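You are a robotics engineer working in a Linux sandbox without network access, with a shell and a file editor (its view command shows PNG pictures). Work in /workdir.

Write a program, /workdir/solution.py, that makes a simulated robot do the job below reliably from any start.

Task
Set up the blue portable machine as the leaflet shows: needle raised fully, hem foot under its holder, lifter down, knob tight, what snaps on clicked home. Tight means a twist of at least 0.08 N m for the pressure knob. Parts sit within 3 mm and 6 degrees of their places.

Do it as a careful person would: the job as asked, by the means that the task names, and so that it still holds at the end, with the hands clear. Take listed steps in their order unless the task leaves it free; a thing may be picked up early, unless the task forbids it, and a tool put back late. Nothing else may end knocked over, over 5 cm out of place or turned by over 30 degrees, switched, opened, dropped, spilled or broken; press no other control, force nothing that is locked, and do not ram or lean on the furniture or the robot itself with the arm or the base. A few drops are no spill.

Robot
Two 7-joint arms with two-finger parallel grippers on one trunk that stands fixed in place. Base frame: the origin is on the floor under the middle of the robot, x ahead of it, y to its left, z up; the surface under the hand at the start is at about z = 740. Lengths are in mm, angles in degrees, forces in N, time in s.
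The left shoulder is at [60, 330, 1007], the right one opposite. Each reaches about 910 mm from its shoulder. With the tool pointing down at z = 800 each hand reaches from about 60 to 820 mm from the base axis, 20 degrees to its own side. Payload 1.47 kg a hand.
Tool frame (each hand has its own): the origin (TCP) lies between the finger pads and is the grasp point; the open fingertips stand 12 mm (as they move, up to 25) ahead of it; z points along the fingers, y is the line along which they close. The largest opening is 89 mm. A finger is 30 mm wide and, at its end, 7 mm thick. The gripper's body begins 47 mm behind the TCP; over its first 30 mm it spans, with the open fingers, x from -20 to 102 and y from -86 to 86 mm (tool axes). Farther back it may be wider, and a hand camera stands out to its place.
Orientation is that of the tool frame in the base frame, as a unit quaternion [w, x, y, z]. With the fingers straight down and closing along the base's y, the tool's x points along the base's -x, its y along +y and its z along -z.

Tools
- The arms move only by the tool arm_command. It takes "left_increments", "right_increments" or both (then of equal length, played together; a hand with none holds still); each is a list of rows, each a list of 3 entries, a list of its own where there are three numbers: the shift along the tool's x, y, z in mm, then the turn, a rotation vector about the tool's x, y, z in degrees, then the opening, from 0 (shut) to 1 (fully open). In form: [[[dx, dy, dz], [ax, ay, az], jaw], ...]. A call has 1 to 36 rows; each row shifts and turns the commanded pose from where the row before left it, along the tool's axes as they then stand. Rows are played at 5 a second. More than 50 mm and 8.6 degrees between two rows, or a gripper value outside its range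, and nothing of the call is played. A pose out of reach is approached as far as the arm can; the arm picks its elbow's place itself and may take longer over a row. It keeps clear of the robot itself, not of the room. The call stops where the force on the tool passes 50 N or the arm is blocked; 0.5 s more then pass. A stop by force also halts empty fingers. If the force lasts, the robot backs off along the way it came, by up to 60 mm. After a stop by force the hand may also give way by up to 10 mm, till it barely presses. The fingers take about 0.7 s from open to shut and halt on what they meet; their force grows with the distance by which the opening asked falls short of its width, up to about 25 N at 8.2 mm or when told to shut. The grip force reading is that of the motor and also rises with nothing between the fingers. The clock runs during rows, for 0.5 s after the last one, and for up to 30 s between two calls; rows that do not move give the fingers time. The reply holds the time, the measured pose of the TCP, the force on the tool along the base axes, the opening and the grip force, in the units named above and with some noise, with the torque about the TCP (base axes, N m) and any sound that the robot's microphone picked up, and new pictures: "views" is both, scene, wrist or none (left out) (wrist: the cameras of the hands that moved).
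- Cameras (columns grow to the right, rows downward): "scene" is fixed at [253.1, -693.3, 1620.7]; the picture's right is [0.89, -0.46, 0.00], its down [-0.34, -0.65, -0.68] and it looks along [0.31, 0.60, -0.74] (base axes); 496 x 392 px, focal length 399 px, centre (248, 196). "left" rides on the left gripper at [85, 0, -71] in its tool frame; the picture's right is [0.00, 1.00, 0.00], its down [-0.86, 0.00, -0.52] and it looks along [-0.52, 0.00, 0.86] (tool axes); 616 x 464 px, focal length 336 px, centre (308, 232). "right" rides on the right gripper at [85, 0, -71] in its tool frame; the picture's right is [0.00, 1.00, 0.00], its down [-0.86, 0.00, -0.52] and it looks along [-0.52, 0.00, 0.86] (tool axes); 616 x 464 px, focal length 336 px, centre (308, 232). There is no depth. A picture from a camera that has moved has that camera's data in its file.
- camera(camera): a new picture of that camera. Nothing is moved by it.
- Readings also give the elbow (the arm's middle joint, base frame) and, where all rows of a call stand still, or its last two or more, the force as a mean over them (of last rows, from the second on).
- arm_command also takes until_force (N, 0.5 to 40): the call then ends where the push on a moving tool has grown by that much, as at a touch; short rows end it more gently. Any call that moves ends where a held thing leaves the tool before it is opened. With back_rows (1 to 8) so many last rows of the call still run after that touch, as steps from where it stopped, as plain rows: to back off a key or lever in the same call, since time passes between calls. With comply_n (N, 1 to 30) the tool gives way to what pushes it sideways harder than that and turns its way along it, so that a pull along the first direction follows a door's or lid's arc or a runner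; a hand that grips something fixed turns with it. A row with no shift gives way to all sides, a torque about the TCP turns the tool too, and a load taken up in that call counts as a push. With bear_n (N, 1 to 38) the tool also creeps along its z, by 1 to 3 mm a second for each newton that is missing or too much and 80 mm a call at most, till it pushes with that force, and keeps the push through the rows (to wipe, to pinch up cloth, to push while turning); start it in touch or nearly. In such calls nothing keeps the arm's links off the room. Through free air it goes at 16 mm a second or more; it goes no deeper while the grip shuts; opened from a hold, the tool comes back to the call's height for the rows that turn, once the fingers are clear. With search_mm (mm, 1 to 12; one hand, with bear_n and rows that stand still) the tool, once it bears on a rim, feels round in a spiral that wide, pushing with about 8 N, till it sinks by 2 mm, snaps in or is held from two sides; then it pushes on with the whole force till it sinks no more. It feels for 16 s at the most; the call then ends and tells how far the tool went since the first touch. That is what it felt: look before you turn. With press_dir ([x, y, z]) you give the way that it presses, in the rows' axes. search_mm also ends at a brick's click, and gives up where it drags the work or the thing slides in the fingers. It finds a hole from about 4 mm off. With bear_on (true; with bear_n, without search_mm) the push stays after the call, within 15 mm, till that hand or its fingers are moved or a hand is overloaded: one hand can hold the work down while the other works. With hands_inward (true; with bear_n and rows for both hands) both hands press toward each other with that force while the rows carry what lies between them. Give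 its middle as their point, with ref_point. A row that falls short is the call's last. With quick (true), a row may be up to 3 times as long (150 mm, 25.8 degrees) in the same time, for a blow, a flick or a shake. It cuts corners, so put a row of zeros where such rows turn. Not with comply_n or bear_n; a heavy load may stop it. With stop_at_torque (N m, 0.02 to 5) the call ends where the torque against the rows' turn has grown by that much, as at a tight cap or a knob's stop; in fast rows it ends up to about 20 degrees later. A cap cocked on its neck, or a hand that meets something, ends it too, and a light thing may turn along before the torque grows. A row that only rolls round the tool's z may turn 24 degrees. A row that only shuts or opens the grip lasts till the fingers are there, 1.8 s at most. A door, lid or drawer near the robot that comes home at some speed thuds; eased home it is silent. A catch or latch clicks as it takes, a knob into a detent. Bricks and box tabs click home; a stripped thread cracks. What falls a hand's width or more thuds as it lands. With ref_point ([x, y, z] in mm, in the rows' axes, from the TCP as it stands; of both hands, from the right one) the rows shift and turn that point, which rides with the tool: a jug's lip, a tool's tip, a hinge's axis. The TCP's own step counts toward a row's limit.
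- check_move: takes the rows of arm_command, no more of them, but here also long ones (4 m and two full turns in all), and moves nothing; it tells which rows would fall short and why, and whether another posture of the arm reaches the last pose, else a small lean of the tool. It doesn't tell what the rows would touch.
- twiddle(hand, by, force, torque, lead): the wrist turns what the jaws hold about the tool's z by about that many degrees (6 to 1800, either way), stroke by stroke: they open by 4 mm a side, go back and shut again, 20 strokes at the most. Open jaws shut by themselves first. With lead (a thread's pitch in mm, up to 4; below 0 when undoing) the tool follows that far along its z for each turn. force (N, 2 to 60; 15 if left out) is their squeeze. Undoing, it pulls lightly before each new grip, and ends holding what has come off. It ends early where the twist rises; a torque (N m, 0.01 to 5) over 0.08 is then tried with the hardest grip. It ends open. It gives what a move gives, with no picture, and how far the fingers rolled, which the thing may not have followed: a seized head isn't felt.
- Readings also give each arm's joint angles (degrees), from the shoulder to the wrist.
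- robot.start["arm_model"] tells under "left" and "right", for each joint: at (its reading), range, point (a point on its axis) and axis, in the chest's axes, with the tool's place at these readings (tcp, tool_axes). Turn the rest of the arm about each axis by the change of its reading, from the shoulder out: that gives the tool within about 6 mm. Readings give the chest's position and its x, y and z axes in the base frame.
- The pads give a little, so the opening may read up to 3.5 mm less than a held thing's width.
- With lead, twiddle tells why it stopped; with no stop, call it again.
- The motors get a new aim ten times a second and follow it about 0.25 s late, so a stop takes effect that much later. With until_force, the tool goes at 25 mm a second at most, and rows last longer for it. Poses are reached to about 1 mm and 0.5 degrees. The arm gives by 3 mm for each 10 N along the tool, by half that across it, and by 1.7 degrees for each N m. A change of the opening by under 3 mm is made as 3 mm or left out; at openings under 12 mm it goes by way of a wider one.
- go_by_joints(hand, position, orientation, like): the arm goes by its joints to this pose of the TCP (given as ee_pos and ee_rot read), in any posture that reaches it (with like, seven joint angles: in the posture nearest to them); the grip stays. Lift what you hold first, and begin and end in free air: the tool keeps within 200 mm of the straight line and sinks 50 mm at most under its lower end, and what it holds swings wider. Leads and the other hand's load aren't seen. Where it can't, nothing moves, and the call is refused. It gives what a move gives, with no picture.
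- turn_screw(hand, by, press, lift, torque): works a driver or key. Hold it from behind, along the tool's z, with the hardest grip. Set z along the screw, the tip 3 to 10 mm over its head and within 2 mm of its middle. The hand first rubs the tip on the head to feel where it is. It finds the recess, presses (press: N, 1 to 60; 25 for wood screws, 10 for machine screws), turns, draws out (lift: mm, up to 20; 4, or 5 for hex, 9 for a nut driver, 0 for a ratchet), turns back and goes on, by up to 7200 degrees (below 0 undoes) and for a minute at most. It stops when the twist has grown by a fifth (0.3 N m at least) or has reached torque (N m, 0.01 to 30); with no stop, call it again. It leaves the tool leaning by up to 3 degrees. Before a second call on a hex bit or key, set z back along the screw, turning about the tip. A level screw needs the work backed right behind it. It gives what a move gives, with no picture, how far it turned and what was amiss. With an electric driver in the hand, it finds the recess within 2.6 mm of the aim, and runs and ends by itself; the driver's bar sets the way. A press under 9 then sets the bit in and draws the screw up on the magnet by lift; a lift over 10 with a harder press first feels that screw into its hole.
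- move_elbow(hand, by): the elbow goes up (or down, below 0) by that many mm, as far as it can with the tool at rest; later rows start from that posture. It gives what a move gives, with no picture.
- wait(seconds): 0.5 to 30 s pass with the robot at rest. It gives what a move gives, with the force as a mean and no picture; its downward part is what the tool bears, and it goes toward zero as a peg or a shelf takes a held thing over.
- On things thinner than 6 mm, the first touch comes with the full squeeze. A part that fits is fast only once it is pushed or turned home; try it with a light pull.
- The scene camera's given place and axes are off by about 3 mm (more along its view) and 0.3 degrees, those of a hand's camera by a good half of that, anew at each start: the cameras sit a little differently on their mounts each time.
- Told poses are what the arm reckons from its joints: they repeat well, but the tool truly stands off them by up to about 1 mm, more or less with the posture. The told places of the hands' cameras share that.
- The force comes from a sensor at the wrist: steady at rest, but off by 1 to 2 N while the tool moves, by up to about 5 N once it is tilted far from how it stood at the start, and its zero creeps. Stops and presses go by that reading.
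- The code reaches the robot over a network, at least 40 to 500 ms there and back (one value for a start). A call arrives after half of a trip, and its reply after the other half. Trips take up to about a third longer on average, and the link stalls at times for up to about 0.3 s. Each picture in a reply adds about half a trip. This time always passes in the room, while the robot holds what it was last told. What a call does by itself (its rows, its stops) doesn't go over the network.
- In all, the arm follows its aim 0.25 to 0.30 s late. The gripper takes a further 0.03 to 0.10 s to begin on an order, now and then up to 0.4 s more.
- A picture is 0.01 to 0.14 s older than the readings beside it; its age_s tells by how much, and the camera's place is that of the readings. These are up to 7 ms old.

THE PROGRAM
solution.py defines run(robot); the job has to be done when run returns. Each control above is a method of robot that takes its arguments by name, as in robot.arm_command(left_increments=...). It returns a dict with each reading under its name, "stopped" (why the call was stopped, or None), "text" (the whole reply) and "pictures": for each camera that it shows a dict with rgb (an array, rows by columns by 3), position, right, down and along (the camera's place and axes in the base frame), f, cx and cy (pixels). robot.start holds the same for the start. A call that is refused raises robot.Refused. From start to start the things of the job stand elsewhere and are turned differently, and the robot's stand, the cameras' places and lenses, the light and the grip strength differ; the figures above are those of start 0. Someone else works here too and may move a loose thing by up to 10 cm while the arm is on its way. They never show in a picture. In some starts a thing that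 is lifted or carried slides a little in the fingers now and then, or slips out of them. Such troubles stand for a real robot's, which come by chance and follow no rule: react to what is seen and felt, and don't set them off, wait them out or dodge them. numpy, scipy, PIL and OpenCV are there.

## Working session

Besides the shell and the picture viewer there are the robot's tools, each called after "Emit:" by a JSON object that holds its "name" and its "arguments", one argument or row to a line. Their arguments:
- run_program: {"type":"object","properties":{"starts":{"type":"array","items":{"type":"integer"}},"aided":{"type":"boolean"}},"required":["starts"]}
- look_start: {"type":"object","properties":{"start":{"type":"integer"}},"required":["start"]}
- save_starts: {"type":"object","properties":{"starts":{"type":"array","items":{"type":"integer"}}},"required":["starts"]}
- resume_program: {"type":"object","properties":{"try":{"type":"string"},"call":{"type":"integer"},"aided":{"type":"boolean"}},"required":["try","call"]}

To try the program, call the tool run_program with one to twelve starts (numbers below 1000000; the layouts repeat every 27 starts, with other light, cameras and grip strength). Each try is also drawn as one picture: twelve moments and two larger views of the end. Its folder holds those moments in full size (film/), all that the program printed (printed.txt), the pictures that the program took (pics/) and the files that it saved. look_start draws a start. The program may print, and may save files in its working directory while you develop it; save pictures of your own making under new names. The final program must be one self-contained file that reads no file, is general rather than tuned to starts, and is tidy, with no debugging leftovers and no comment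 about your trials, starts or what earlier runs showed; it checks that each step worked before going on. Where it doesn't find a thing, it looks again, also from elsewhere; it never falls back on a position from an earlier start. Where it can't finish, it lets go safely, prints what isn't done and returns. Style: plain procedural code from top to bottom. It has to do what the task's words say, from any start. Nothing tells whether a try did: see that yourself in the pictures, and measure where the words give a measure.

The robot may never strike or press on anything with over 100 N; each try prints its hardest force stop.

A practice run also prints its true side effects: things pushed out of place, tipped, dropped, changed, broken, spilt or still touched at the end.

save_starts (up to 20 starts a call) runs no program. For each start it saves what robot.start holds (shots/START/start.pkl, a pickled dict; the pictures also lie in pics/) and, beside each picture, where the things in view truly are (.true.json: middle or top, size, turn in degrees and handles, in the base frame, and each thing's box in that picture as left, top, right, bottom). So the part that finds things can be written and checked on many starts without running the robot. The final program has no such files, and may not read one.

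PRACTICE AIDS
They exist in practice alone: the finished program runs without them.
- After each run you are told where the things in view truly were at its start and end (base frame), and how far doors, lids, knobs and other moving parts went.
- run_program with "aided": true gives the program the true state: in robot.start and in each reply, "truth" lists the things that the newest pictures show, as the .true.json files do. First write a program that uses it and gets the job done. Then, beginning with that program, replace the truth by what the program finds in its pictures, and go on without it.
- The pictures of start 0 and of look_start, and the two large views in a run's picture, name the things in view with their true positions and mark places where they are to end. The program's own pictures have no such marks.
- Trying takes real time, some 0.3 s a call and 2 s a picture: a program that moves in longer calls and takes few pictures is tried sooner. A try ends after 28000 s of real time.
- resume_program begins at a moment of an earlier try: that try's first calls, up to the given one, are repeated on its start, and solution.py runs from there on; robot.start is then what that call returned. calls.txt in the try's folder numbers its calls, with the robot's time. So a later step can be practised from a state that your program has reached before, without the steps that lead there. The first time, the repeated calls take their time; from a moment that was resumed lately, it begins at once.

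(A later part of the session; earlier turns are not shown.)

```bash
cd /workdir && cat src/f_*.py src/g_*.py src/h_*.py src/i_*.py
```

```text
# ---------------------------------------------------------------- the hand cameras

MOUNT = pose((85, 0, -70.8), np.array([[0, 1, 0], [-0.856, 0, -0.517], [-0.517, 0, 0.856]]).T)
OPEN_FINGERS = np.vstack([line(np.multiply(a, (1, s, 1)), np.multiply(b, (1, s, 1)), n) for s in (1, -1) for a, b, n in (
    ((-11.2, 44.35, 10.95), (11.2, 44.35, 10.95), 14), ((-14.15, 44.35, 7), (-14.15, 44.35, -22), 20),
    ((14.72, 52.28, 8.8), (14.72, 52.28, -1.2), 8), ((14.12, 46.85, 12.16), (14.12, 51.78, 12.16), 8),
    ((14.72, 53.2, -8), (14.72, 53.2, -23), 10))])


def veil(pic, corners):
    """Mark the outline of these points as hiding what lies behind."""
    hull = cv2.convexHull(np.clip(project(pic, corners), -9999, 9999).round().astype(np.int32))
    cv2.fillConvexPoly(pic['hidden'], hull, 1)
    cv2.polylines(pic['hidden'], [hull], True, 1, 5)


def corners_of(x0, x1, y0, y1, z0, z1):
    return np.array([(x, y, z) for x in (x0, x1) for y in (y0, y1) for z in (z0, z1)], float)


def colour_cast(pic):
    """How far the camera's tones are off, judged by the wooden table."""
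    tones = pic['tone'][::4, ::4].reshape(-1, 3)
    wood = (np.abs(tones[:, 0] - 0.3) < 0.22) & (np.abs(tones[:, 1] + 0.45) < 0.25)
    return np.median(tones[wood], 0) - vec(0.27, -0.37, 0) if wood.mean() > 0.05 else np.zeros(3)


def develop(raw, mount, cast, width):
    """A picture with its camera's true pose, the tool's pose, its tones and a mask of the fingers."""
    axes = Rotation.from_matrix(np.array([raw['right'], raw['down'], raw['along']]).T).as_matrix()
    told = pose(raw['position'], axes)
    rgb = np.ascontiguousarray(raw['rgb'][..., :3], np.uint8)
    pic = dict(rgb=rgb, soft=cv2.GaussianBlur(rgb.astype(np.float32), (0, 0), 0.7), f=raw['f'],
               centre=vec(raw['cx'], raw['cy']) - 0.5, T=told @ nudge(mount), tool=told @ inv(MOUNT),
               hidden=np.zeros(rgb.shape[:2], np.uint8))
    r, g, b = np.moveaxis(pic['soft'] + 4, -1, 0)
    pic['tone'] = (np.log(np.dstack([r / g, b / g, (r + g + b) / 335])) - cast).astype(np.float32)
    w, tip = width / 2, tip_depth(width)
    for side in (1, -1):
        for y0, y1, z0, z1 in ((w, w + 8, tip - 40, tip), (w + 2, w + 11, tip - 40, tip - 14), (w - 2, w + 60, tip - 62, tip - 38)):
            veil(pic, at(pic['tool'], corners_of(-15.5, 15.5, side * y0, side * y1, z0, z1)))
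    return pic


def look(hand):
    play(hand, [np.zeros(6)])
    return develop(S['robot'].camera(camera=hand)['pictures'][hand], S[hand]['mount'], S[hand]['cast'], S[hand]['width'])


def edge_support(pic, models, blur=1.0):
    """For each of many placed models, how much of it lies on edges of the picture (0 to 1)."""
    image = np.log(cv2.GaussianBlur(pic['soft'], (0, 0), blur) + 20)
    uv, along, normal = across(pic, models)
    cross = np.linalg.norm(sample(image, uv + blur * normal) - sample(image, uv - blur * normal), axis=-1)
    length = np.linalg.norm(sample(image, uv + blur * along) - sample(image, uv - blur * along), axis=-1)
    return np.mean(np.tanh(np.maximum(cross - length, 0) / 0.2) * shows(pic, models[..., :3]), -1)


def mount_error(pic):
    """How the camera truly sits on the hand, from the outline of the open fingers; None if they are not clear."""
    pic = dict(pic, T=MOUNT, hidden=0 * pic['hidden'])

    def fingers(x):
        return placed(MOUNT @ inv(MOUNT @ nudge(x)), OPEN_FINGERS)

    grid = [vec(a, b, c, 0, 0, 0) for a in range(-4, 5) for b in range(-4, 5) for c in range(-6, 7, 2)]
    first = grid[np.argmax(edge_support(pic, np.array([fingers(x) for x in grid]), 1.5))]
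    x, share = fit_edges([pic], lambda x: [fingers(x)], [2, 2, 3, 0.17, 0.17, 0.17], start=first)
    return x if share > 0.85 else None



# ---------------------------------------------------------------- what the parts look like
# Each part's frame lies on its underside, turned as the machine's frame when the part is in its place.
# edges: what shows from above; level: the height of the main ones; drums: (radius, from, to) of round bodies;
# patches: points on and around the part with the colours that they may have; size: half length, half width, height;
# stands: the heights over the table at which the part may stand in its tray.

COLOURS = dict(white=(0.07, -0.13, 0.65, 0.17, 0.17, 0.55), pale=(0.09, -0.15, 0.5, 0.17, 0.19, 0.6),
               grey=(0.05, -0.09, -0.25, 0.13, 0.15, 0.65), dark=(0.08, -0.14, -0.8, 0.22, 0.22, 0.9),
               dim=(0, -0.1, -1.2, 0.8, 0.8, 1.7), metal=(0.08, -0.12, 0.4, 0.25, 0.28, 1.1),
               green=(-0.6, -0.58, -0.5, 0.35, 0.3, 0.8), mint=(-0.36, -0.15, -0.3, 0.28, 0.15, 1.1),
               blue=(-0.27, 0.14, 0.0, 0.24, 0.16, 1.0), wood=(0.3, -0.41, -0.3, 0.16, 0.18, 1.0),
               red=(1.1, -0.1, -0.5, 0.6, 0.4, 1.3), yellow=(0.3, -1.3, -0.3, 0.3, 0.65, 1.3))


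def ring(r, z):
    return arc(vec(0, 0, z), r, int(12 + 2.4 * r))


def round_part(rims, drums, patches, tray, stands=(4,)):
    size = np.max(drums, 0)[[0, 0, 2]]
    patches = [(ring(r, z), colour) for r, z, colour in patches] + [(ring(size[0] + 6, 0), tray + ' wood')]
    return dict(edges=np.vstack([ring(*rim) for rim in rims]), level=rims[0][1], drums=drums, patches=patches,
                size=size, boxes=[(-r, r, -r, r, low, high) for r, low, high in drums], stands=stands, yaws=[0])


def flat_part(edges, level, patches, boxes, stands, yaws):
    return dict(edges=np.vstack(edges), level=level, drums=[], patches=patches,
                size=np.max(boxes, 0)[1::2], boxes=boxes, stands=stands, yaws=yaws)


RIB = -22.9
FOOT_OUTLINE = [(17.6, 7.2), (0, 7.3), (-5.2, 7), (-10.1, 5.5), (-12.5, 3.8), (-12.4, 0.4), (-17.6, 0.3), (-17.7, -3.7),
                (-11, -3.8), (-3.4, -4.5), (-1.2, -7.3), (17.6, -7.3)]
PARTS = {
    'case': round_part([(16.15, 13), (12.25, 13)], [(16.15, 0, 13)], [(14, 13, 'dark')], 'mint'),
    'bobbin': round_part([(10.3, 11.5), (2.85, 11.5)], [(10.3, 0, 11.5)], [(6.8, 11.5, 'white'), (0.6, 11.5, 'dim')], 'mint'),
    'knob': round_part([(11, 16), (12.85, 13.8)], [(12.85, 0, 13.8), (11, 0, 16)], [(8, 16, 'metal'), (1, 16, 'metal')], 'mint'),
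    'post': round_part([(7.9, 13), (2.55, 74.3)], [(7.9, 10, 13), (2.9, 0, 74)],
                       [(5.5, 13, 'pale'), (0.5, 45, 'pale'), (0.5, 70, 'pale')], 'grey', (7,)),
    'felt': round_part([(14.9, 5), (3.3, 5)], [(14.9, 0, 5)], [(10, 5, 'green')], 'grey', (12, 4)),
    'reel': round_part([(15, 42), (4.3, 42)], [(15, 0, 42)], [(12, 42, 'white'), (7, 42, 'white')], 'grey'),
    'cap': round_part([(15.6, 4), (6.9, 14), (3, 14)], [(15.6, 0, 4), (6.9, 0, 14)], [(12, 4, 'dark'), (5, 14, 'dark')], 'grey'),
    'foot': flat_part(
        [outline([(x, y, 1.2) for x, y in FOOT_OUTLINE], 1.2), line((19, -7, 2.6), (19, 7, 2.6), 12), rectangle(-3.2, -1.1, -4.2, 2.6, 1.2, 1)], 1.2,
        [(rectangle(2, 15, -4, 5, 2), 'metal'), (line((-5, -2, 2), (-15, -1.5, 2)), 'metal')]
        + [(line(a, b), 'mint wood') for a, b in (((-18, 12, 0), (22, 12, 0)), ((-18, -12, 0), (22, -12, 0)), ((24, -9, 2), (24, 9, 2)))],
        [(-18, 19, -7.5, 7.5, 0, 5)], (16, 4), range(0, 360, 8)),
    'cover': flat_part(
        [rectangle(-24.3, 24.3, -36.5, 36.5, z) for z in (3, 0)] + [rectangle(-12.6, 12.6, RIB - 2.6, RIB + 2.6, 12, 2)], 3,
        [(rectangle(-19, 19, -12, 31, 3), 'grey'), (rectangle(-20, 20, -33, -14, 3), 'grey')]
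        + [(side, 'mint wood') for side in np.array_split(rectangle(-30, 30, -42, 42, 2), 4)],
        [(-24.3, 24.3, -36.5, 36.5, 0, 3), (-12.6, 12.6, RIB - 2.6, RIB + 2.6, 3, 12)], (0,), range(0, 180, 6)),
    'extension': flat_part(
        [line((-64.4, -28.3, 49.3), (64.4, -28.3, 49.3), 36), line((-45.4, 28.3, 49.3), (45.4, 28.3, 49.3), 26)]
        + [line((x, -28.3, 49.3), (x, 9.3, 49.3), 12) for x in (-64.4, 64.4)]
        + [arc(vec(x, 9.3, 49.3), 19, 9, a, a + 90) for x, a in ((45.4, 0), (-45.4, 90))], 49.3,
        [(rectangle(-55, 55, -20, 18, 50, 8), 'white'), (rectangle(-30, 30, -5, 5, 50, 8), 'white'),
         (rectangle(-80, 80, -44, 44, 25, 8), 'mint wood')],
        [(-65, 65, -28.5, 28.5, 0, 50)], (0,), range(0, 180, 4)),
}
ROUND = [kind for kind in PARTS if PARTS[kind]['drums']]


# ---------------------------------------------------------------- finding things

def likeness(tones, colours):
    """How well tones (red and blue over green, and brightness, as logarithms) match any of the named colours, 0 to 1."""
    ranges = [np.reshape(COLOURS[colour], (2, 3)) for colour in colours.split()]
    return np.max([np.exp(-np.sum(((tones - middle) / spread) ** 4, -1)) for middle, spread in ranges], 0)


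def coloured(pic, points, colour):
    """The share of those points in view that have the colour."""
    seen = shows(pic, points)
    return np.sum(likeness(sample(pic['tone'], project(pic, points)), colour) * seen) / max(seen.sum(), 0.3 * len(seen))


def colour_match(pic, shape, T):
    return np.prod([min(1.0, 0.1 + 1.4 * coloured(pic, at(T, p[:, :3]), colour)) for p, colour in shape['patches']])


def in_sight(points, eye, shape):
    """Which points the round bodies of a part do not hide from the eye; all in the part's frame."""
    sight, seen = eye - points, np.ones(len(points), bool)
    for r, low, high in shape['drums']:
        for z in np.linspace(low, high, 4 + int(high - low) // 3):
            s = (z - points[:, 2]) / sight[:, 2]
            seen &= (s < 1e-3) | (np.linalg.norm(points[:, :2] + s[:, None] * sight[:, :2], axis=1) > r + 0.2)
    return seen


def edges_seen(shape, T, pic):
    """The edges of a thing at pose T that the thing itself does not hide from the camera."""
    model, eye = shape['edges'], at(inv(T), pic['T'][:3, 3])
    p = model[:, :3]
    seen = in_sight(p, eye, shape)
    if not p[:, 2].all():
        wall = np.sum(np.cross(model[:, 3:], Z) * (eye - p), 1) > 0
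        seen = np.where(p[:, 2] == 0, wall, ~wall | (p[:, 2] != shape['level']))
    return model[seen]


def fit_part(pics, shape, T, spread, reaches=(4, 2.5, 1.5)):
    """The pose near T that fits the pictures, and how well; spread is in the part's axes, mm and degrees."""
    models = [edges_seen(shape, T, pic) for pic in pics]
    x, share = fit_edges(pics, lambda x: [placed(T @ nudge(x), m) for m in models], spread, reaches)
    return T @ nudge(x), share


def spots(pic, edges, z, yaws, centre, half):
    """The level poses (at height z, within half of centre) at which most of these edges lie on the picture's."""
    cell = max(0.5, np.linalg.norm(vec(*centre[:2], z) - pic['T'][:3, 3]) / pic['f'], np.abs(edges[:, :2]).max() / 45)
    n = int(np.linalg.norm(edges[:, :2], axis=1).max() / cell) + 3
    k = np.arange(-int(half / cell) - n, int(half / cell) + n + 1) * cell
    grid = np.stack(np.broadcast_arrays(centre[0] + k[:, None], centre[1] + k[None, :], z), -1)
    image = np.log(cv2.GaussianBlur(sample(pic['soft'], project(pic, grid)), (0, 0), 0.8) + 20)
    gx, gy = np.gradient(image, axis=(0, 1))
    weight = cv2.erode(shows(pic, grid).astype(np.uint8), np.ones((3, 3), np.uint8)) / (np.sum(gx ** 2 + gy ** 2, -1) + 0.004)
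    field = [(f * weight).astype(np.float32) for f in (np.sum(gy ** 2 - gx ** 2, -1), -2 * np.sum(gx * gy, -1))]
    best, turned = np.full(weight.shape, -1.0), np.zeros(weight.shape)
    for yaw in yaws:
        e = placed(flat(0, 0, 0, yaw), edges)
        kernels = np.zeros((2, 2 * n + 1, 2 * n + 1), np.float32)
        i, j = (np.round(e[:, :2] / cell).astype(int) + n).T
        for kernel, value in zip(kernels, (e[:, 3] ** 2 - e[:, 4] ** 2, 2 * e[:, 3] * e[:, 4])):
            np.add.at(kernel, (i, j), value / len(e))
        score = sum(cv2.filter2D(f, -1, kernel, borderType=cv2.BORDER_CONSTANT) for f, kernel in zip(field, kernels))
        turned[score > best] = yaw
        best = np.maximum(best, score)
    i, j = np.nonzero((best >= cv2.dilate(best, np.ones((7, 7), np.uint8))) & (best > 0.12))
    return [flat(*grid[i[m], j[m]], turned[i[m], j[m]]) for m in np.argsort(-best[i, j])[:80]]


def flips(kind):
    return (0, 180) if kind in ('cover', 'extension') else (0,)


def candidates(pic, kind, centre, half):
    """Where a part of this kind may stand in the picture, as pairs of score and pose."""
    shape, out = PARTS[kind], []
    main = shape['edges'][np.abs(shape['edges'][:, 2] - shape['level']) < 1.9]
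    lean = 8 if kind == 'cover' else 0.1
    places = spots(pic, main, TABLE + shape['stands'][0] + shape['level'], shape['yaws'], centre, half)
    places = [P @ flat(0, 0, -shape['level'], yaw) for P in places for yaw in flips(kind)]
    for T in [T for T in places if colour_match(pic, shape, T) > 0.2][:8]:
        T, share = fit_part([pic], shape, T, (3, 3, 5, lean, lean, 0.01 if kind in ROUND else 5), (5, 3, 2, 1.5))
        support = edge_support(pic, placed(T, edges_seen(shape, T, pic)))
        out.append((np.sqrt(support * share) * colour_match(pic, shape, T) * (0.8 if kind == 'knob' else 1), T))
    return out


def radius(kind):
    return PARTS[kind]['size'][:2].max()


def apart(A, B):
    return np.linalg.norm(A[:2, 3] - B[:2, 3])


def thread(pic, kind, T):
    """How red and how yellow the side of a bobbin or reel is, where it faces the camera."""
    r, _, height = PARTS[kind]['size']
    toward = np.degrees(np.arctan2(*(pic['T'][:2, 3] - T[:2, 3])[::-1]))
    points = np.vstack([arc(T[:3, 3] + k * height * Z, r - 1.2, 9, toward - 45, toward + 45)[:, :3] for k in (0.15, 0.3, 0.45)])
    return {colour: coloured(pic, points, colour) for colour in ('red', 'yellow')}


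def masked(pic, T, boxes):
    """The picture with these boxes, given in the frame T, masked."""
    pic = dict(pic, hidden=pic['hidden'].copy())
    for box in boxes:
        corners = at(T, corners_of(*box))
        edges = np.linspace(corners[:, None], corners[None], 30).reshape(-1, 3)
        front = edges[at(inv(pic['T']), edges)[:, 2] > 15]
        if len(front):
            veil(pic, front)
    return pic


def in_the_open(pic):
    """The picture with the machine and the leaflet masked."""
    return masked(masked(pic, S['machine'], BODY), S['machine'] @ LEAFLET[0], LEAFLET[1:])


def notice(pic, kinds, centre, half):
    """Bring the list of loose things up to date with the round ones and these kinds around the centre; gives those seen."""
    pic, kinds, found, kept = in_the_open(pic), sorted({*kinds, *ROUND}), [], []
    seen = [(score, kind, T) for kind in kinds for score, T in candidates(pic, kind, centre, half)]
    for score, kind, T in sorted(seen, key=lambda c: -c[0]):
        if score > 0.42 and all(apart(T, t['T']) > 0.7 * max(radius(kind), radius(t['kind'])) for t in found):
            found.append(dict(kind=kind, T=T, score=score, close=False, **thread(pic, kind, T)))
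    for old in S['things']:
        same = [t for t in found if t['kind'] == old['kind'] and apart(t['T'], old['T']) < 12]
        for t in same:
            t.update(red=max(t['red'], old['red']), yellow=max(t['yellow'], old['yellow']), close=old['close'])
        near = np.linalg.norm(old['T'][:3, 3] - pic['T'][:3, 3]) < 260 and np.abs(old['T'][:2, 3] - centre[:2]).max() < half
        gone = near and old['kind'] in kinds and shows(pic, at(old['T'], PARTS[old['kind']]['edges'][:, :3])).mean() > 0.8
        if not same and not gone:
            kept.append(old)
    S['things'] = found + kept
    for t in found:
        spot = vec(*t['T'][:2, 3], TABLE)
        if coloured(pic, spot + ring(radius(t['kind']) + 8, 0)[:, :3], 'wood') < 0.3 and all(np.linalg.norm(spot - p) > 30 for p in S['trays']):
            S['trays'].append(spot)
    return found


def locate(pics, kind, T):
    """The exact pose of a loose part near T, from pictures taken close by, and how well it fits."""
    shape, pics = PARTS[kind], [in_the_open(pic) for pic in pics]
    twist = 0.01 if kind in ROUND else 4
    if kind == 'cover':
        sight = (T[:3, 3] - pics[0]['T'][:3, 3]) / (T[2, 3] - pics[0]['T'][2, 3])
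        level = [flat(*T[:3, 3] + sight * (TABLE + z - T[2, 3]), yaw_of(T)) for z in (0, 6, 12)]
        guesses = level + [level[1] @ nudge(vec(0, 0, 2, a, b, 0)) for a, b in ((12, 0), (-12, 0), (0, 16), (0, -16))]
        fits = [fit_part(pics, shape, G @ flat(0, 0, 0, yaw), (4, 4, 6, 10, 10, 4), (8, 5, 3, 1.5)) for G in guesses for yaw in (0, 180)]
        T, share = max(fits, key=lambda fit: fit[1])
        if T[2, 2] < np.cos(np.radians(3)) or T[2, 3] > TABLE + 3:
            return T, share
    T, share = fit_part(pics, shape, flat(*T[:3, 3], yaw_of(T)), (3, 3, 5, 0.01, 0.01, twist), (7, 4, 2.5, 1.5))
    around = arc(vec(*T[:2, 3], TABLE), radius(kind) + 8, 40)[:, :3]
    on_table = max(coloured(pic, around, 'wood') for pic in pics) > 0.7
    z = TABLE + min([0] if on_table else shape['stands'], key=lambda z: abs(TABLE + z - T[2, 3]))
    if abs(z - T[2, 3]) > 6:
        return T, share
    return fit_part(pics, shape, flat(*T[:2, 3], z, yaw_of(T)), (3, 3, 0.01, 0.01, 0.01, twist))


def machine_in(pic):
    """The middle of the largest blue patch, and the machine's pose if its top shows whole; None for what is not seen."""
    mask = cv2.morphologyEx((likeness(pic['tone'], 'blue') > 0.4).astype(np.uint8), cv2.MORPH_OPEN, np.ones((5, 5), np.uint8))
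    count, labels, stats, _ = cv2.connectedComponentsWithStats(mask)
    large = [k for k in range(1, count) if stats[k, 4] > 1500]
    if not large:
        return None, None
    points = on_level(pic, np.argwhere(np.isin(labels, large))[::7, ::-1], TABLE + TOP)[:, :2]
    (x, y), (a, b), yaw = cv2.minAreaRect(points.astype(np.float32))
    if not 255 < max(a, b) < 330:
        return vec(x, y), None
    M = flat(x, y, TABLE, (yaw + 90 * (a > b) + 90) % 180 - 90) @ flat(min(a, b) / 2 - 92.3, 108, 0)
    edges = np.vstack([TOP_LINES, STUD_EDGES, WINDER_EDGES, *SOCKET_EDGES.values()])
    guesses = [M @ flat(dx, dy, 0, dyaw) for dx in range(-9, 10, 3) for dy in range(-15, 16, 3) for dyaw in (-2, 0, 2)]
    M = guesses[np.argmax(edge_support(pic, np.array([placed(G, edges) for G in guesses]), 2.0))]
    x, share = fit_edges([pic], lambda x: [placed(M @ flat(*x), edges)], (4, 4, 0.01, 2), (6, 4, 2.5, 1.5))
    return points.mean(0), M @ flat(*x) if share > 0.45 else None


# ---------------------------------------------------------------- looking around

AROUND = [(-40, 270, 340), (0, -390, 340), (-190, -20, 340), (200, 0, 470), (200, -260, 470),
          (-210, 270, 340), (-210, -320, 340), (60, 400, 340), (130, -480, 340), (-120, -560, 340)]


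def bearing(hand, point):
    return np.degrees(np.arctan2(*(point - SHOULDER[hand])[1::-1]))


def ahead(T):
    """The level direction in which a leaning tool points."""
    return unit((T[:3, 0] + T[:3, 2]) * (1, 1, 0))


def view_pose(target, distance, R):
    """The tool's pose, with these axes, at which its camera looks at the target from that distance."""
    camera = pose(R=R) @ MOUNT
    return pose(target - camera[:3, 2] * distance - camera[:3, 3], R)


def look_at(target, distance, leans=(31, 40), hands=HANDS):
    options = [dict(hand=hand, way=[view_pose(target, distance + more, aim(heading, lean))], width=WIDEST,
                    cost=0.5 * abs(heading) + more + 3 * abs(lean - leans[0]) + 0.1 * np.linalg.norm(target - SHOULDER[hand]))
               for hand in hands for lean in leans for heading in range(-75, 76, 15) for more in (0, 70)]
    return look(begin_at(options, 'a place to look from')['hand'])


def calibrate(hand):
    for shift in (0 * X, -50 * X, 60 * Z, 80 * X):
        go(hand, shifted(here(hand), shift))
        pic = look(hand)
        mount = mount_error(pic)
        if mount is not None:
            S[hand].update(mount=mount, cast=colour_cast(pic))
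            return
    raise Trouble('the %s camera does not show its own fingers clearly' % hand)


def begin(robot):
    S.update(robot=robot, clicks=0, machine=None, things=[], trays=[], fitted=[], refused=[])
    for hand in HANDS:
        S[hand] = dict(jaw=WIDEST, held=None, mount=np.zeros(6), cast=np.zeros(3))
    note(robot.start)
    for hand in HANDS:
        S[hand]['home'] = S[hand]['joints']
    for hand in HANDS:
        rest = pose((440, 0.95 * SHOULDER[hand][1], 1130), aim(0, 31))
        S[hand]['home'] = best_posture(hand, [rest], obstacles())[0]
        park(hand)
        calibrate(hand)
        park(hand)


def find_machine():
    """Look down on the table till the machine's top shows whole; gives that picture."""
    for y in (30, 250, -250):
        target = vec(590, y, TABLE)
        for distance in (500, 540, 470):
            pic = look_at(target, distance)
            middle, M = machine_in(pic)
            if M is not None:
                S['machine'] = M
                return pic
            if middle is None:
                break
            target = vec(middle[0] - 30, middle[1], TABLE)
    raise Trouble('the blue machine is not to be seen')


def survey(x, y, distance):
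    """Look for loose things around a point of the machine's frame."""
    target = at(S['machine'], (x, y, 0))
    try:
        notice(look_at(target, distance, (40, 31, 48) if x > 150 else (31, 40)), PARTS, target, 230)
    except Trouble as trouble:
        print('A view is left out:', trouble)


def thread_of(thing):
    return max(('red', 'yellow'), key=thing.get) if max(thing['red'], thing['yellow']) > 0.15 else None


def may_be(thing, step):
    """Whether a thing may be the part for this step; bare thread counts only once it was looked at closely."""
    if thing['kind'] != step['kind'] or 'thread' not in step:
        return thing['kind'] == step['kind']
    return thread_of(thing) == step['thread'] or not (thread_of(thing) or thing['close'])


def seek(step):
    """The known things that may be the step's part; looks all around the machine till there is one."""
    for view in AROUND + [(x + 40, y + 50, distance - 60) for x, y, distance in AROUND] + [None]:
        things = [thing for thing in S['things'] if may_be(thing, step)]
        if things:
            return things
        if view:
            survey(*view)
    raise Trouble('the %s is not to be seen' % step['name'])


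def find_marks(pic, centre):
    """Correct the machine's pose by what the picture shows of it around a point of its frame."""
    M = flat(*S['machine'][:2, 3], TABLE, yaw_of(S['machine']))
    eye, marks = at(inv(M), pic['T'][:3, 3]), MARKS
    for kind, T in S['fitted']:
        if kind == 'cover':
            marks = marks[np.any(np.abs(marks[:, :2]) > (25, 37), 1) | (marks[:, 2] > TOP - 1)]
        marks = marks[in_sight(at(inv(T), marks[:, :3]), at(inv(T), eye), PARTS[kind])]
        marks = np.vstack([marks, placed(T, edges_seen(PARTS[kind], M @ T, pic))])
    marks = marks[np.all(np.abs(marks[:, :3] - centre) < (75, 75, 90), 1)]
    if centre[2] < TOP - 20:
        pic = masked(pic, M, BODY[:1])
        marks = marks[(marks[:, 2] > 25) | (centre[1] > 45)]

    def model(x):
        return placed(M @ pose(centre) @ flat(*x) @ pose(-centre), marks)

    grid = [vec(x, y, 0, 0) for x in np.arange(-6, 6.1, 0.75) for y in np.arange(-6, 6.1, 0.75)]
    support = edge_support(pic, np.array([model(x) for x in grid])) - 0.006 * np.linalg.norm(grid, axis=1)
    x, share = fit_edges([pic], lambda x: [model(x)], (3, 3, 0.6, 0.4), (3, 2, 1.5), grid[np.argmax(support)])
    if share < 0.4:
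        raise Moved('the machine does not show where it stood')
    S['machine'] = M @ pose(centre) @ flat(*x) @ pose(-centre)
    return x, share
```

```bash
cd /workdir && cat src/j_*.py src/k_*.py src/l_*.py src/m_*.py
```

```text
# ---------------------------------------------------------------- taking things up

def corner_at(point, R, width):
    """The tool's pose, with these axes, that has the lower corners of the fingers on both sides of a point."""
    return pose(point - R @ vec(-15, 0, tip_depth(width)), R)


def hold(width, height, lean, x=0.0, y=0.0, yaw=0, skews=(0,), cost=0):
    """A grip in a part's frame, with the fingers' lower corner at this height on both sides of (x, y).

    The jaws may come askew by the given angles, and turn the part as they shut."""
    corner = vec(-0.5 - 15 * max(0, 1 - lean / 25), 0, height)
    G = flat(x, y, 0, yaw) @ corner_at(corner, aim(0, lean), width)
    return dict(G=G, width=width, height=height, centre=vec(x, y, 0), skews=skews, cost=cost)


def grip_way(kind, P, grip):
    """The poses from which a part at P is looked at, looked at again and gripped."""
    T, height = P @ grip['G'], PARTS[kind]['size'][2]
    above = shifted(T, (height - grip['height'] + 12) * Z)
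    first = view_pose(P[:3, 3] + height * Z - 20 * ahead(T), 160 + radius(kind), T[:3, :3])
    return [shifted(first, max(0, above[2, 3] + 10 - first[2, 3]) * Z), above, T]


def grip_options(thing, hand, grip, cost):
    kind, P, options = thing['kind'], thing['T'], []
    straight = bearing(hand, P[:3, 3]) - yaw_of(P)
    for skew in straight + np.arange(-105, 106, 15) if kind in ROUND else grip['skews']:
        first, above, T = grip_way(kind, swung(P, at(P, grip['centre']), Z, skew), grip)
        awkward = 0.4 * abs(skew - straight) if kind in ROUND else 3 * abs(skew)
        width = min(WIDEST, grip['width'] + 12 + (kind not in ROUND) * 0.5 * abs(skew))
        for start, more in ((first, 0), (shifted(above, 45 * Z), 120)):
            options.append(dict(hand=hand, way=[start, above, T], width=width, cost=cost + grip['cost'] + awkward + more,
                                thing=thing, grip=grip, skew=skew))
    return options


def holding(hand):
    held = S[hand]['held']
    if held and not held['width'] - 4.5 < S[hand]['width'] < held['width'] + 4:
        S[hand]['held'] = None
    return bool(S[hand]['held'])


def take(step, plan):
    """From the plan's first pose, look at the thing, grip it and lift it."""
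    hand, thing, grip, kind = plan['hand'], plan['thing'], plan['grip'], step['kind']
    jaws(hand, WIDEST)
    first = look(hand)
    seen = [t for t in notice(first, [kind], thing['T'][:3, 3], 130) if t['kind'] == kind and apart(t['T'], thing['T']) < 14]
    if not seen:
        S['things'] = [t for t in S['things'] if t is not thing]
        raise Trouble('the %s is not where it was seen' % step['name'])
    seen[0]['close'] = True
    if not may_be(seen[0], step):
        raise Trouble('this %s has other thread' % kind)
    P = seen[0]['T'] = locate([first], kind, seen[0]['T'])[0]
    if kind in ROUND:
        P = flat(*P[:3, 3], yaw_of(thing['T']))
    elif abs(wrap(yaw_of(P) - yaw_of(thing['T']))) > 12 or P[:3, 2] @ thing['T'][:3, 2] < 0.99:
        raise Trouble('the %s lies otherwise than it seemed' % step['name'])
    S[hand]['jaw'] = plan['width']
    go(hand, grip_way(kind, swung(P, at(P, grip['centre']), Z, plan['skew']), grip)[1], rest=2)
    Q, share = locate([first, look(hand)], kind, P)
    if share < 0.5 or apart(P, Q) > 3:
        raise Trouble('the %s does not stay where it was seen' % step['name'])
    Q = swung(Q, at(Q, grip['centre']), Z, plan['skew'])
    T = shifted(Q @ grip['G'], max(0, TABLE + 1.3 - Q[2, 3] - grip['height']) * Z)
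    above = shifted(T, (here(hand)[2, 3] - T[2, 3]) * Z)
    go(hand, above)
    if feel(hand, T, 6, step=5) and here(hand)[2, 3] > T[2, 3] + 2:
        go(hand, above)
        raise Trouble('the fingers met something on their way to the %s' % step['name'])
    settle(hand, T)
    jaws(hand, 0)
    S[hand]['held'] = dict(kind=kind, G=inv(Q) @ here(hand), width=grip['width'])
    if not holding(hand):
        jaws(hand, plan['width'])
        go(hand, above)
        raise Trouble('the jaws did not shut on the %s' % step['name'])
    S['things'] = [t for t in S['things'] if t is not seen[0]]
    lift(hand, 20, step=5)
    lift(hand, 25)


def measure_held(hand, pic):
    """Find how the part truly sits in the fingers; gives the picture with the part masked."""
    if not holding(hand):
        raise Trouble('the part has left the fingers')
    held = S[hand]['held']
    shape, P = PARTS[held['kind']], pic['tool'] @ inv(held['G'])
    edges = np.vstack([ring(2.85, 74), arc(13 * Z, 7.9, 90)]) if held['kind'] == 'post' else shape['edges']
    x, y, _ = at(inv(held['G']), edges[:, :3]).T
    shape = dict(shape, edges=edges[shows(pic, at(P, edges[:, :3])) | (x > 17) | (np.abs(y) < S[hand]['width'] / 2 - 0.7)])
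    bare, twist = dict(pic, hidden=0 * pic['hidden']), 0.01 if held['kind'] in ROUND else 1.5
    Q, share = fit_part([bare], shape, P, (1.5, 0.8, 0.8, 0.4, 0.4, twist), (5, 3, 2, 1.5))
    if share < 0.5:
        guesses = [P @ nudge(vec(x, 0, z, 0, tilt, 0)) for x in range(-8, 9) for z in range(-12, 7, 3) for tilt in range(-16, 17, 4)]
        edges = edges_seen(shape, P, bare)
        P = guesses[np.argmax(edge_support(bare, np.array([placed(G, edges) for G in guesses])))]
        wide = fit_part([bare], shape, P, (1.5, 0.8, 2, 1, 3, twist))
        Q, share = wide if wide[1] > max(0.55, share + 0.2) else (Q, share)
    if share < 0.3:
        raise Trouble('the part does not show between the fingers as it should')
    held['G'] = inv(Q) @ pic['tool']
    return masked(pic, Q, shape['boxes'])


def let_go(hand, rise):
    jaws(hand, S[hand]['held']['width'] + 7)
    S[hand]['held'] = None
    lift(hand, rise, step=8)


def bare_spots(pic, reach):
    """Places in front of the machine where the picture shows nothing but table within reach."""
    pic = in_the_open(pic)
    disc = np.vstack([ring(r, 0)[:, :3] for r in np.arange(5, reach + 1, 8)])
    spots = [at(S['machine'], (x, y, 0)) for x in range(-100, -260, -30) for y in range(-240, 280, 40)]
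    return [p for p in spots if shows(pic, p + disc).mean() > 0.9 and coloured(pic, p + disc, 'wood') > 0.8
            and np.mean(likeness(sample(pic['tone'], project(pic, p + disc)), 'wood')[shows(pic, p + disc)] < 0.2) < 0.01]


def set_down(hand, wish=lambda P: 0):
    """Put the held part on the bare table, in a pose P that has little of wish(P)."""
    held = S[hand]['held']
    kind, options = held['kind'], []
    lean = np.degrees(np.arccos(-held['G'][2, 2]))
    for y in (30, -150, 200):
        pic = look_at(at(S['machine'], (-170 - 3 * (lean - 31), y, 0)), 380, (lean,), (hand,))
        for spot in bare_spots(measure_held(hand, pic), radius(kind) + 22):
            for yaw in range(0, 360, 20):
                P = flat(*spot, yaw)
                T = P @ held['G']
                if abs(wrap(np.degrees(np.arctan2(*ahead(T)[1::-1])) - bearing(hand, spot))) < (110 if lean > 20 else 181):
                    options.append(dict(hand=hand, way=[shifted(T, 40 * Z), T], width=held['width'] + 7, cost=wish(P), P=P))
        if options:
            break
    plan = begin_at(options, 'a bare place on the table')
    measure_held(hand, look(hand))
    T = plan['P'] @ held['G']
    go(hand, shifted(T, 8 * Z))
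    feel(hand, shifted(T, -3 * Z), 4)
    P = here(hand) @ inv(held['G'])
    let_go(hand, PARTS[kind]['size'][2] + 15)
    S['things'].append(dict(kind=kind, T=flat(*P[:2, 3], TABLE, yaw_of(P)), score=1, close=False, red=0, yellow=0))


def fetch(step):
    """Take the step's part in a grip with which it can be put in place; gives the hand."""
    for hand in HANDS:
        if holding(hand):
            return hand
    onward = {}
    for hand in HANDS:
        for k, grip in enumerate(step['holds']):
            plan = choose(seat_options(step, hand, grip), False)
            onward[hand, k] = 0.5 * plan['cost'] if plan else None
    final = [(hand, step['holds'][k]) for (hand, k), cost in onward.items() if cost is not None]
    options = []
    for thing in seek(step):
        doubt = 150 * max(0, 0.8 - thing['score']) + 150 * (thread_of(thing) != step.get('thread', thread_of(thing)))
        for (hand, k), cost in onward.items():
            options += grip_options(thing, hand, step['holds'][k], doubt + (400 if cost is None else cost))
        for hand in HANDS:
            for grip in step.get('other holds', []):
                options += grip_options(thing, hand, grip, doubt + 400)
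    plan = begin_at(options, 'the ' + step['name'])
    take(step, plan)
    if any(hand == plan['hand'] and grip is plan['grip'] for hand, grip in final):
        return plan['hand']

    def wish(P):
        costs = [abs(wrap(np.degrees(np.arctan2(*ahead(P @ grip['G'])[1::-1])) - bearing(hand, P[:3, 3]))) * (step['kind'] not in ROUND)
                 + 0.3 * abs(np.linalg.norm((P[:3, 3] - SHOULDER[hand])[:2]) - 520) for hand, grip in final]
        return 1.5 * min(costs)

    set_down(plan['hand'], wish)
    return None


# ---------------------------------------------------------------- putting parts in place

def seat_way(step, T):
    """The poses from which the tool looks at a seat, stands over it, and is at it."""
    above = shifted(T, step['rise'] * Z)
    return [shifted(above, step['up'] * Z - step['back'] * ahead(T)), above, T]


def seat_options(step, hand, grip):
    seat, options = S['machine'] @ step['seat'] @ flat(0, step['slide'], 0), []
    straight = bearing(hand, seat[:3, 3]) - yaw_of(seat)
    for yaw in straight + np.arange(-60, 61, 10) if step['free'] else [0]:
        T = seat @ flat(0, 0, 0, yaw) @ grip['G']
        way = seat_way(step, T) + [swung(T, seat[:3, 3], Z, a) for a in step['swings']]
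        options.append(dict(hand=hand, way=way, width=grip['width'] + 7, yaw=yaw, cost=0.4 * abs(yaw - straight) * step['free']))
    return options


def line_up(hand, step):
    """Bring the held part near its seat and measure both in one picture; gives the part's pose when it is there."""
    plan = begin_at(seat_options(step, hand, S[hand]['held']), 'the place of the ' + step['name'], False)
    find_marks(measure_held(hand, look(hand)), step['seat'][:3, 3])
    return S['machine'] @ step['seat'] @ flat(0, step['slide'], 0, plan['yaw'])


def height_over(hand, P):
    """How high the held part is over the pose P."""
    return (here(hand) @ inv(S[hand]['held']['G']))[2, 3] - P[2, 3]


def lower(hand, step, P):
    """Lower the held part to P, feeling for the way in if it lands on a rim; gives how high it stays."""
    held = S[hand]['held']
    go(hand, shifted(P @ held['G'], step['rise'] * Z), rest=1)
    measure_held(hand, look(hand))
    T = P @ held['G']
    go(hand, shifted(T, (step['entry'] + 3) * Z), step=8, rest=1)
    settle(hand, shifted(T, (step['entry'] + 3) * Z))
    for _ in range(3):
        feel(hand, shifted(here(hand), (-step['past'] - height_over(hand, P)) * Z), 6)
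        if height_over(hand, P) < step['stuck']:
            break
        bear(hand, -Z, 10, search_mm=4)
    return height_over(hand, P)


def push_home(hand, direction, force, clicks):
    """Push harder and harder till there are more than this many clicks; tells whether there are."""
    for share in (0.5, 0.75, 1):
        if S['clicks'] == clicks:
            bear(hand, direction, share * force, rows=8)
    return S['clicks'] > clicks


def press_on(hand, step, P, force):
    """Press on the part at P with the fingertips, from over it; gives how high it then stands."""
    gap, y, height = step['press']
    T = corner_at(at(P, (0, y, height - 1)), here(hand)[:3, :3], gap)
    above = shifted(T, (here(hand)[2, 3] - T[2, 3]) * Z)
    go(hand, above)
    jaws(hand, gap)
    feel(hand, shifted(T, -4 * Z), 5, step=5)
    push_home(hand, -Z, force, S['clicks'])
    high = here(hand)[2, 3] - T[2, 3]
    go(hand, above, step=8)
    return high


def inspect(hand, step, P):
    """Step back from a part that was put at P and look at it; gives its true pose."""
    go(hand, shifted(here(hand), step['up'] * Z - step['back'] * ahead(here(hand))), rest=1)
    pic, shape = look(hand), PARTS[step['kind']]
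    twist = 0.01 if step['kind'] in ROUND else 3
    Q, share = fit_part([masked(pic, S['machine'], BODY[:int(P[2, 3] < TABLE + 100)])], shape, P, (2, 2, 2, 1, 1, twist), (6, 4, 2.5, 1.5))
    if share < 0.4:
        raise Trouble('the %s does not show in its place' % step['name'])
    return Q


def note_fitted(step, Q):
    seat = S['machine'] @ step['seat']
    D = inv(seat) @ Q
    if np.linalg.norm(D[:2, 3]) > 2.5 or abs(D[2, 3]) > 4 or (step['kind'] not in ROUND and abs(yaw_of(D)) > 5):
        raise Trouble('the %s is not quite in its place' % step['name'])
    S['fitted'].append((step['kind'], step['seat'] @ flat(D[0, 3], D[1, 3], 0)))


def put_on(hand, step):
    """Set a part on or into its seat from above, and click it home if it snaps on."""
    P, clicks = line_up(hand, step), S['clicks']
    high = lower(hand, step, P)
    if high > step['stuck']:
        go(hand, shifted(P @ S[hand]['held']['G'], step['rise'] * Z), step=8)
        raise Trouble('the %s does not go in' % step['name'])
    if step['push']:
        push_home(hand, -Z, step['push'], clicks)
    let_go(hand, step['rise'] - height_over(hand, P))
    if step['push'] and S['clicks'] == clicks:
        press_on(hand, step, P, 32)
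    note_fitted(step, inspect(hand, step, P))
    if step['push'] and S['clicks'] == clicks:
        print('The %s did not click.' % step['name'])


def twist_on(hand):
    """The twist with which a thing resists being turned clockwise, as seen from above."""
    z = here(hand)[:3, 2]
    return S[hand]['torque'] @ z / z[2]


def screw_on(hand, step):
    """Set the knob on its stud and turn it, stroke by stroke, till it is tight."""
    P, half = line_up(hand, step), step['swings'][0]
    if lower(hand, step, P) > step['stuck']:
        go(hand, shifted(P @ S[hand]['held']['G'], step['rise'] * Z), step=8)
        raise Trouble('the knob does not go on its stud')
    middle, centre, width = here(hand), (here(hand) @ inv(S[hand]['held']['G']))[:3, 3], S[hand]['held']['width']
    start, angle, turned, tight = height_over(hand, P), 0, 0, False

    def arc_to(end):
        sunk = min(start, turned / 360)
        return [shifted(swung(middle, centre, Z, a), -sunk * Z) for a in np.linspace(angle, end, int(abs(end - angle) / 8) + 2)[1:]]

    slack = twist_on(hand)
    while not tight and turned < 3600:
        stopped = glide(hand, *arc_to(-half), degrees=8.5, stop_at_torque=0.1)['stopped']
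        for _ in range(6 if stopped or twist_on(hand) - slack > 0.07 else 0):
            glide(hand, swung(here(hand), centre, Z, -1.5), rest=2)
            tight = twist_on(hand) - slack > 0.14
            if tight:
                break
        now = wrap(yaw_of(here(hand) @ inv(middle)))
        turned, angle = turned + angle - now, now
        S[hand]['held'] = None
        jaws(hand, width + 8)
        if not tight:
            go(hand, *arc_to(half), degrees=8.5)
            angle, slack = half, twist_on(hand)
            if abs(jaws(hand, 0) - width) > 4:
                jaws(hand, width + 8)
                lift(hand, step['rise'])
                raise Trouble('the knob is not between the fingers')
    lift(hand, step['rise'], step=8)
    go(hand, shifted(middle, step['rise'] * Z))
    note_fitted(step, inspect(hand, step, P))
    if not tight:
        print('The knob did not get tight.')


def push_along(step):
    """Push the extension along its rail with the side of the shut fingers till it clicks."""
    M, clicks, options = S['machine'], S['clicks'], []
    left = M[:3, 1]
    for hand in HANDS:
        for lean in (0, 15, 30):
            for tilt in (20, 30, 40):
                R = M[:3, :3] @ turn(X, -tilt) @ aim(0, lean)
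                T = shifted(corner_at(at(M @ step['seat'], (10, 28.5, 16)), R, 0), 8 * left)
                clear = shifted(T, (step['slide'] + 12) * left)
                options.append(dict(hand=hand, way=[shifted(clear, 60 * Z), clear, T], width=0, cost=lean + abs(tilt - 30)))
    plan = begin_at(options, 'the side of the extension', False)
    hand, (above, clear, T) = plan['hand'], plan['way']
    jaws(hand, 0)
    go(hand, clear, step=12)
    feel(hand, shifted(T, -6 * left), 5)
    push_home(hand, -left, step['push'], clicks)
    go(hand, clear, above, step=12)
    jaws(hand, WIDEST)
    Q, share = fit_part([look(hand)], PARTS['extension'], M @ step['seat'], (3, 3, 1, 0.5, 0.5, 2), (8, 5, 2.5, 1.5))
    note_fitted(step, Q)
    if S['clicks'] == clicks:
        print('The extension did not click.')


def slide_on(hand, step):
    """Set the extension on its rail, a little left of the bed, and push it home."""
    P = line_up(hand, step)
    if lower(hand, step, P) > step['stuck']:
        go(hand, shifted(P @ S[hand]['held']['G'], step['rise'] * Z), step=8)
        raise Trouble('the extension does not sit on its rail')
    let_go(hand, 45)
    S['things'].append(dict(kind='extension', T=P, score=1, close=True, red=0, yellow=0))
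    try:
        push_along(step)
    finally:
        S['things'].pop()


def slip_under(hand, step):
    """Slide the foot, toe to the front, along the needle plate till it is under its holder."""
    P = line_up(hand, step)
    T, forward = P @ S[hand]['held']['G'], S['machine'][:3, 0]
    go(hand, shifted(T, 6 * Z - 32 * forward), rest=1)
    find_marks(measure_held(hand, look(hand)), step['seat'][:3, 3])
    P = S['machine'] @ step['seat']
    T = P @ S[hand]['held']['G']
    go(hand, shifted(T, 2.5 * Z - 30 * forward))
    if feel(hand, shifted(T, 2.5 * Z), 5):
        go(hand, shifted(T, 3 * Z - 30 * forward), seat_way(step, T)[0], step=8)
        raise Trouble('the foot meets something on its way under the holder')
    settle(hand, shifted(T, 2.5 * Z))
    look(hand)
    feel(hand, shifted(T, -2 * Z), 4, step=1.5)
    lift(hand, 0.5)
    jaws(hand, S[hand]['held']['width'] + 4)
    S[hand]['held'] = None
    go(hand, shifted(T, 3 * Z), shifted(T, 4 * Z - 15 * forward), shifted(T, 12 * Z - 30 * forward), step=5)
    note_fitted(step, inspect(hand, dict(step, up=10, back=25), P))


# ---------------------------------------------------------------- the wheel and the lifter

def mark_angle(pic):
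    """The angle of the wheel's red mark, from the back over the top, in degrees."""
    angles = np.arange(0, 360.0, 1.0)
    rays = np.c_[np.cos(np.radians(angles)), 0 * angles, np.sin(np.radians(angles))]
    points = at(S['machine'], WHEEL + rays[:, None] * np.arange(13, 25, 1.0)[:, None])
    redness = np.mean(np.clip(sample(pic['tone'], project(pic, points))[..., 0] - 0.3, 0, 0.6) * shows(pic, points), 1)
    if redness.max() < 0.1:
        raise Trouble('the red mark of the wheel does not show')
    offsets = wrap(angles - angles[redness.argmax()])
    return angles[redness.argmax()] + np.average(offsets, weights=redness * (np.abs(offsets) < 15))


def wheel_pose(lean, back=0):
    """The tool's pose with its fingers around the wheel and its camera before the wheel's face."""
    R = S['machine'][:3, :3] @ aim(0, lean, -90)
    return pose(at(S['machine'], WHEEL) - R[:, 2] * (13 + back), R)


def raise_needle():
    """Turn the wheel stroke by stroke, its top toward the front, till its red mark is on top."""
    hand, stroke = 'right', 35
    options = [dict(hand=hand, way=[wheel_pose(lean, 55), wheel_pose(lean), wheel_pose(lean + stroke)], width=WIDEST, cost=0, lean=lean)
               for lean in range(-10, 66, 5)]
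    first = lean = begin_at(options, 'the wheel', False)['lean']
    jaws(hand, WIDEST)
    find_marks(look(hand), WINDER)
    go(hand, wheel_pose(lean), step=10, rest=1)

    def roll_to(end):
        go(hand, *[wheel_pose(a) for a in np.linspace(lean, end, int(abs(end - lean) / 5) + 2)[1:]], rest=1)
        return end

    for _ in range(10):
        todo = (90 - mark_angle(look(hand)) + 90) % 360 - 90
        if abs(todo) < 3:
            break
        if not first - 8 < lean + todo < first + stroke + 4:
            lean = roll_to(first if todo > 0 else first + stroke)
        if not 50 < jaws(hand, 0) < 62:
            jaws(hand, WIDEST)
            break
        lean = roll_to(np.clip(lean + todo, first - 8, first + stroke + 4))
        jaws(hand, WIDEST)
    go(hand, wheel_pose(lean, 55), step=10)
    if abs(todo) >= 3:
        raise Trouble('the red mark of the wheel does not come to the top')


def paddle_at(angle):
    """The pose, in the room, of the lifter when it is turned down by this angle."""
    return S['machine'] @ pose(LIFTER, turn(Y, -angle))


def lifter_angle(pic):
    points = np.array([(x, y, 3.5) for x in np.arange(-57, -34, 3) for y in np.arange(-10, 11, 4)])
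    angles = np.arange(-10, 71, 2)
    red = np.array([coloured(pic, at(paddle_at(a), points), 'red') for a in angles])
    if red.max() < 0.4:
        raise Trouble('the lifter does not show')
    return angles[red > red.max() - 0.1].mean()


def lower_lifter():
    """Press the lifter's paddle down along its arc with the shut fingers."""
    options = []
    for hand in HANDS:
        for lean in (84, 88, 92):
            way = [corner_at(at(paddle_at(a), (-53, 0, 3)), S['machine'][:3, :3] @ aim(0, lean), 0) for a in (-8, 20, 48)]
            options.append(dict(hand=hand, way=[shifted(way[0], -70 * ahead(way[0]))] + way, width=0, cost=abs(lean - 88)))
    plan = begin_at(options, 'the lifter', False)
    hand, R = plan['hand'], plan['way'][0][:3, :3]
    jaws(hand, WIDEST)
    if lifter_angle(look(hand)) > 43:
        return
    jaws(hand, 0)
    go(hand, plan['way'][1], step=10)
    for angle in range(0, 49, 8):
        if feel(hand, corner_at(at(paddle_at(angle), (-53, 0, 3)), R, 0), 15):
            break
    go(hand, shifted(here(hand), 4 * Z - 6 * ahead(here(hand))), shifted(here(hand), 10 * Z - 40 * ahead(here(hand))), plan['way'][0], step=10)
    jaws(hand, WIDEST)
    if lifter_angle(look(hand)) <= 43:
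        raise Trouble('the lifter does not stay down')


# ---------------------------------------------------------------- the job

TRIES = 6


def part_step(name, kind, seat, holds, entry, **more):
    """seat: the part's place in the machine's frame; entry: how high over it the part first meets the machine;
    stuck: from what height on it has not found its way in; push: the force that clicks it home;
    press: opening, y and height at which fingertips can press on it."""
    step = dict(name=name, kind=kind, seat=flat(*seat), holds=holds, entry=entry, stuck=3.5, past=2.5, rise=entry + 12,
                back=48, up=8, slide=0, free=seat[2] > TOP, swings=(), push=0, fit=put_on)
    return {**step, **more}


def part_steps():
    """The parts in the leaflet's order."""
    def holds(width, height, *leans):
        return [hold(width, height, lean, cost=25 * k) for k, lean in enumerate(leans)]

    def on_post(side, z):
        return (*SOCKETS[side][:2], z)

    cover_holds = [hold(width, 3.8, lean, 0, RIB, yaw, (0, -15, 15, -30, 30), cost=abs(lean - 25))
                   for width, yaw in ((5.2, 0), (5.2, 180), (25.2, 90), (25.2, -90)) for lean in (10, 25, 38, 52)]
    extension_holds = [hold(57, 26, lean, x, 0, yaw, (0, -10, 10), cost=abs(x) + abs(lean - 25))
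                       for yaw in (0, 180) for lean in (0, 25, 40, 55) for x in (0, -20, 20)]
    return [
        part_step('bobbin case', 'case', (0, 0, 38.5), holds(32.5, 7.5, 52), 6, rise=32, press=(24, 0, 13)),
        part_step('wound bobbin', 'bobbin', (0, 0, 42.2), holds(20.8, 6.5, 52), 9.5, rise=28, stuck=7, past=-3.8, thread='red'),
        part_step('hook cover', 'cover', (0, 0, 58.5), [hold(5.2, 3.8, 52, 1, RIB)], 4, back=62, stuck=2.8, push=16,
                  press=(0, 0, 3), **{'other holds': cover_holds}),
        part_step('bed extension', 'extension', (33, 71.5, 12), [h for h in extension_holds if h['G'][0, 0] > 0], 7, rise=25, slide=17,
                  back=70, up=35, push=24, fit=slide_on, **{'other holds': [h for h in extension_holds if h['G'][0, 0] < 0]}),
        part_step('empty bobbin', 'bobbin', WINDER, holds(20.8, 1.2, 40, 52, 64), 17.5, stuck=6, push=28, press=(8, 0, 11.5), thread=None),
        part_step('pressure knob', 'knob', STUD, holds(26, 3, 27, 38), 15, stuck=10, swings=(45, -45), fit=screw_on),
        *[part_step(side + ' spool post', 'post', on_post(side, 238.5), holds(6, 14, 42, 54), 8.5, stuck=5.5, push=26, press=(8, 0, 13))
          for side in HANDS],
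        *[part_step(side + ' felt', 'felt', on_post(side, 251.5), holds(29.5, -1.5, 40, 52), 62, press=(10, 0, 5)) for side in HANDS],
        *[part_step(colour + ' reel', 'reel', on_post(side, 256.5), holds(30, 14, 40, 52), 57, press=(10, 0, 42), thread=colour)
          for side, colour in zip(HANDS, ('red', 'yellow'))],
        *[part_step(side + ' spool cap', 'cap', on_post(side, 298.5), holds(14, 4.5, 40, 52), 15, stuck=11, push=18, press=(16, 0, 4))
          for side in HANDS],
        part_step('hem foot', 'foot', (47.5, 0.5, BED), [hold(11, 1.3, lean, 3, cost=5 * abs(lean - 68)) for lean in (68, 70)], 0,
                  rise=2, back=60, up=22, fit=slip_under,
                  **{'other holds': [hold(11, 1.3, lean, 5, 0, yaw) for yaw in (0, 180) for lean in (25, 45)]}),
    ]


def fit(step):
    hand = fetch(step)
    for _ in range(3):
        hand = hand or fetch(step)
    if not hand:
        raise Trouble('the %s cannot be gripped as it has to be' % step['name'])
    step['fit'](hand, step)


def persist(action, *what):
    """Do something, trying again after trouble."""
    for tries_left in range(TRIES - 1, -1, -1):
        try:
            return action(*what)
        except Trouble as trouble:
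            if not tries_left:
                raise
            print('Trying again:', trouble)
            if isinstance(trouble, Moved):
                find_machine()


def run(robot):
    steps = part_steps()
    try:
        begin(robot)
        notice(find_machine(), PARTS, S['machine'][:3, 3], 450)
        for view in AROUND[2::-1]:
            survey(*view)
        for step in steps[:-1]:
            persist(fit, step)
        persist(raise_needle)
        persist(fit, steps[-1])
        persist(lower_lifter)
    except Trouble as trouble:
        print('Not done:', trouble)
    for hand in HANDS:
        park(hand)
```

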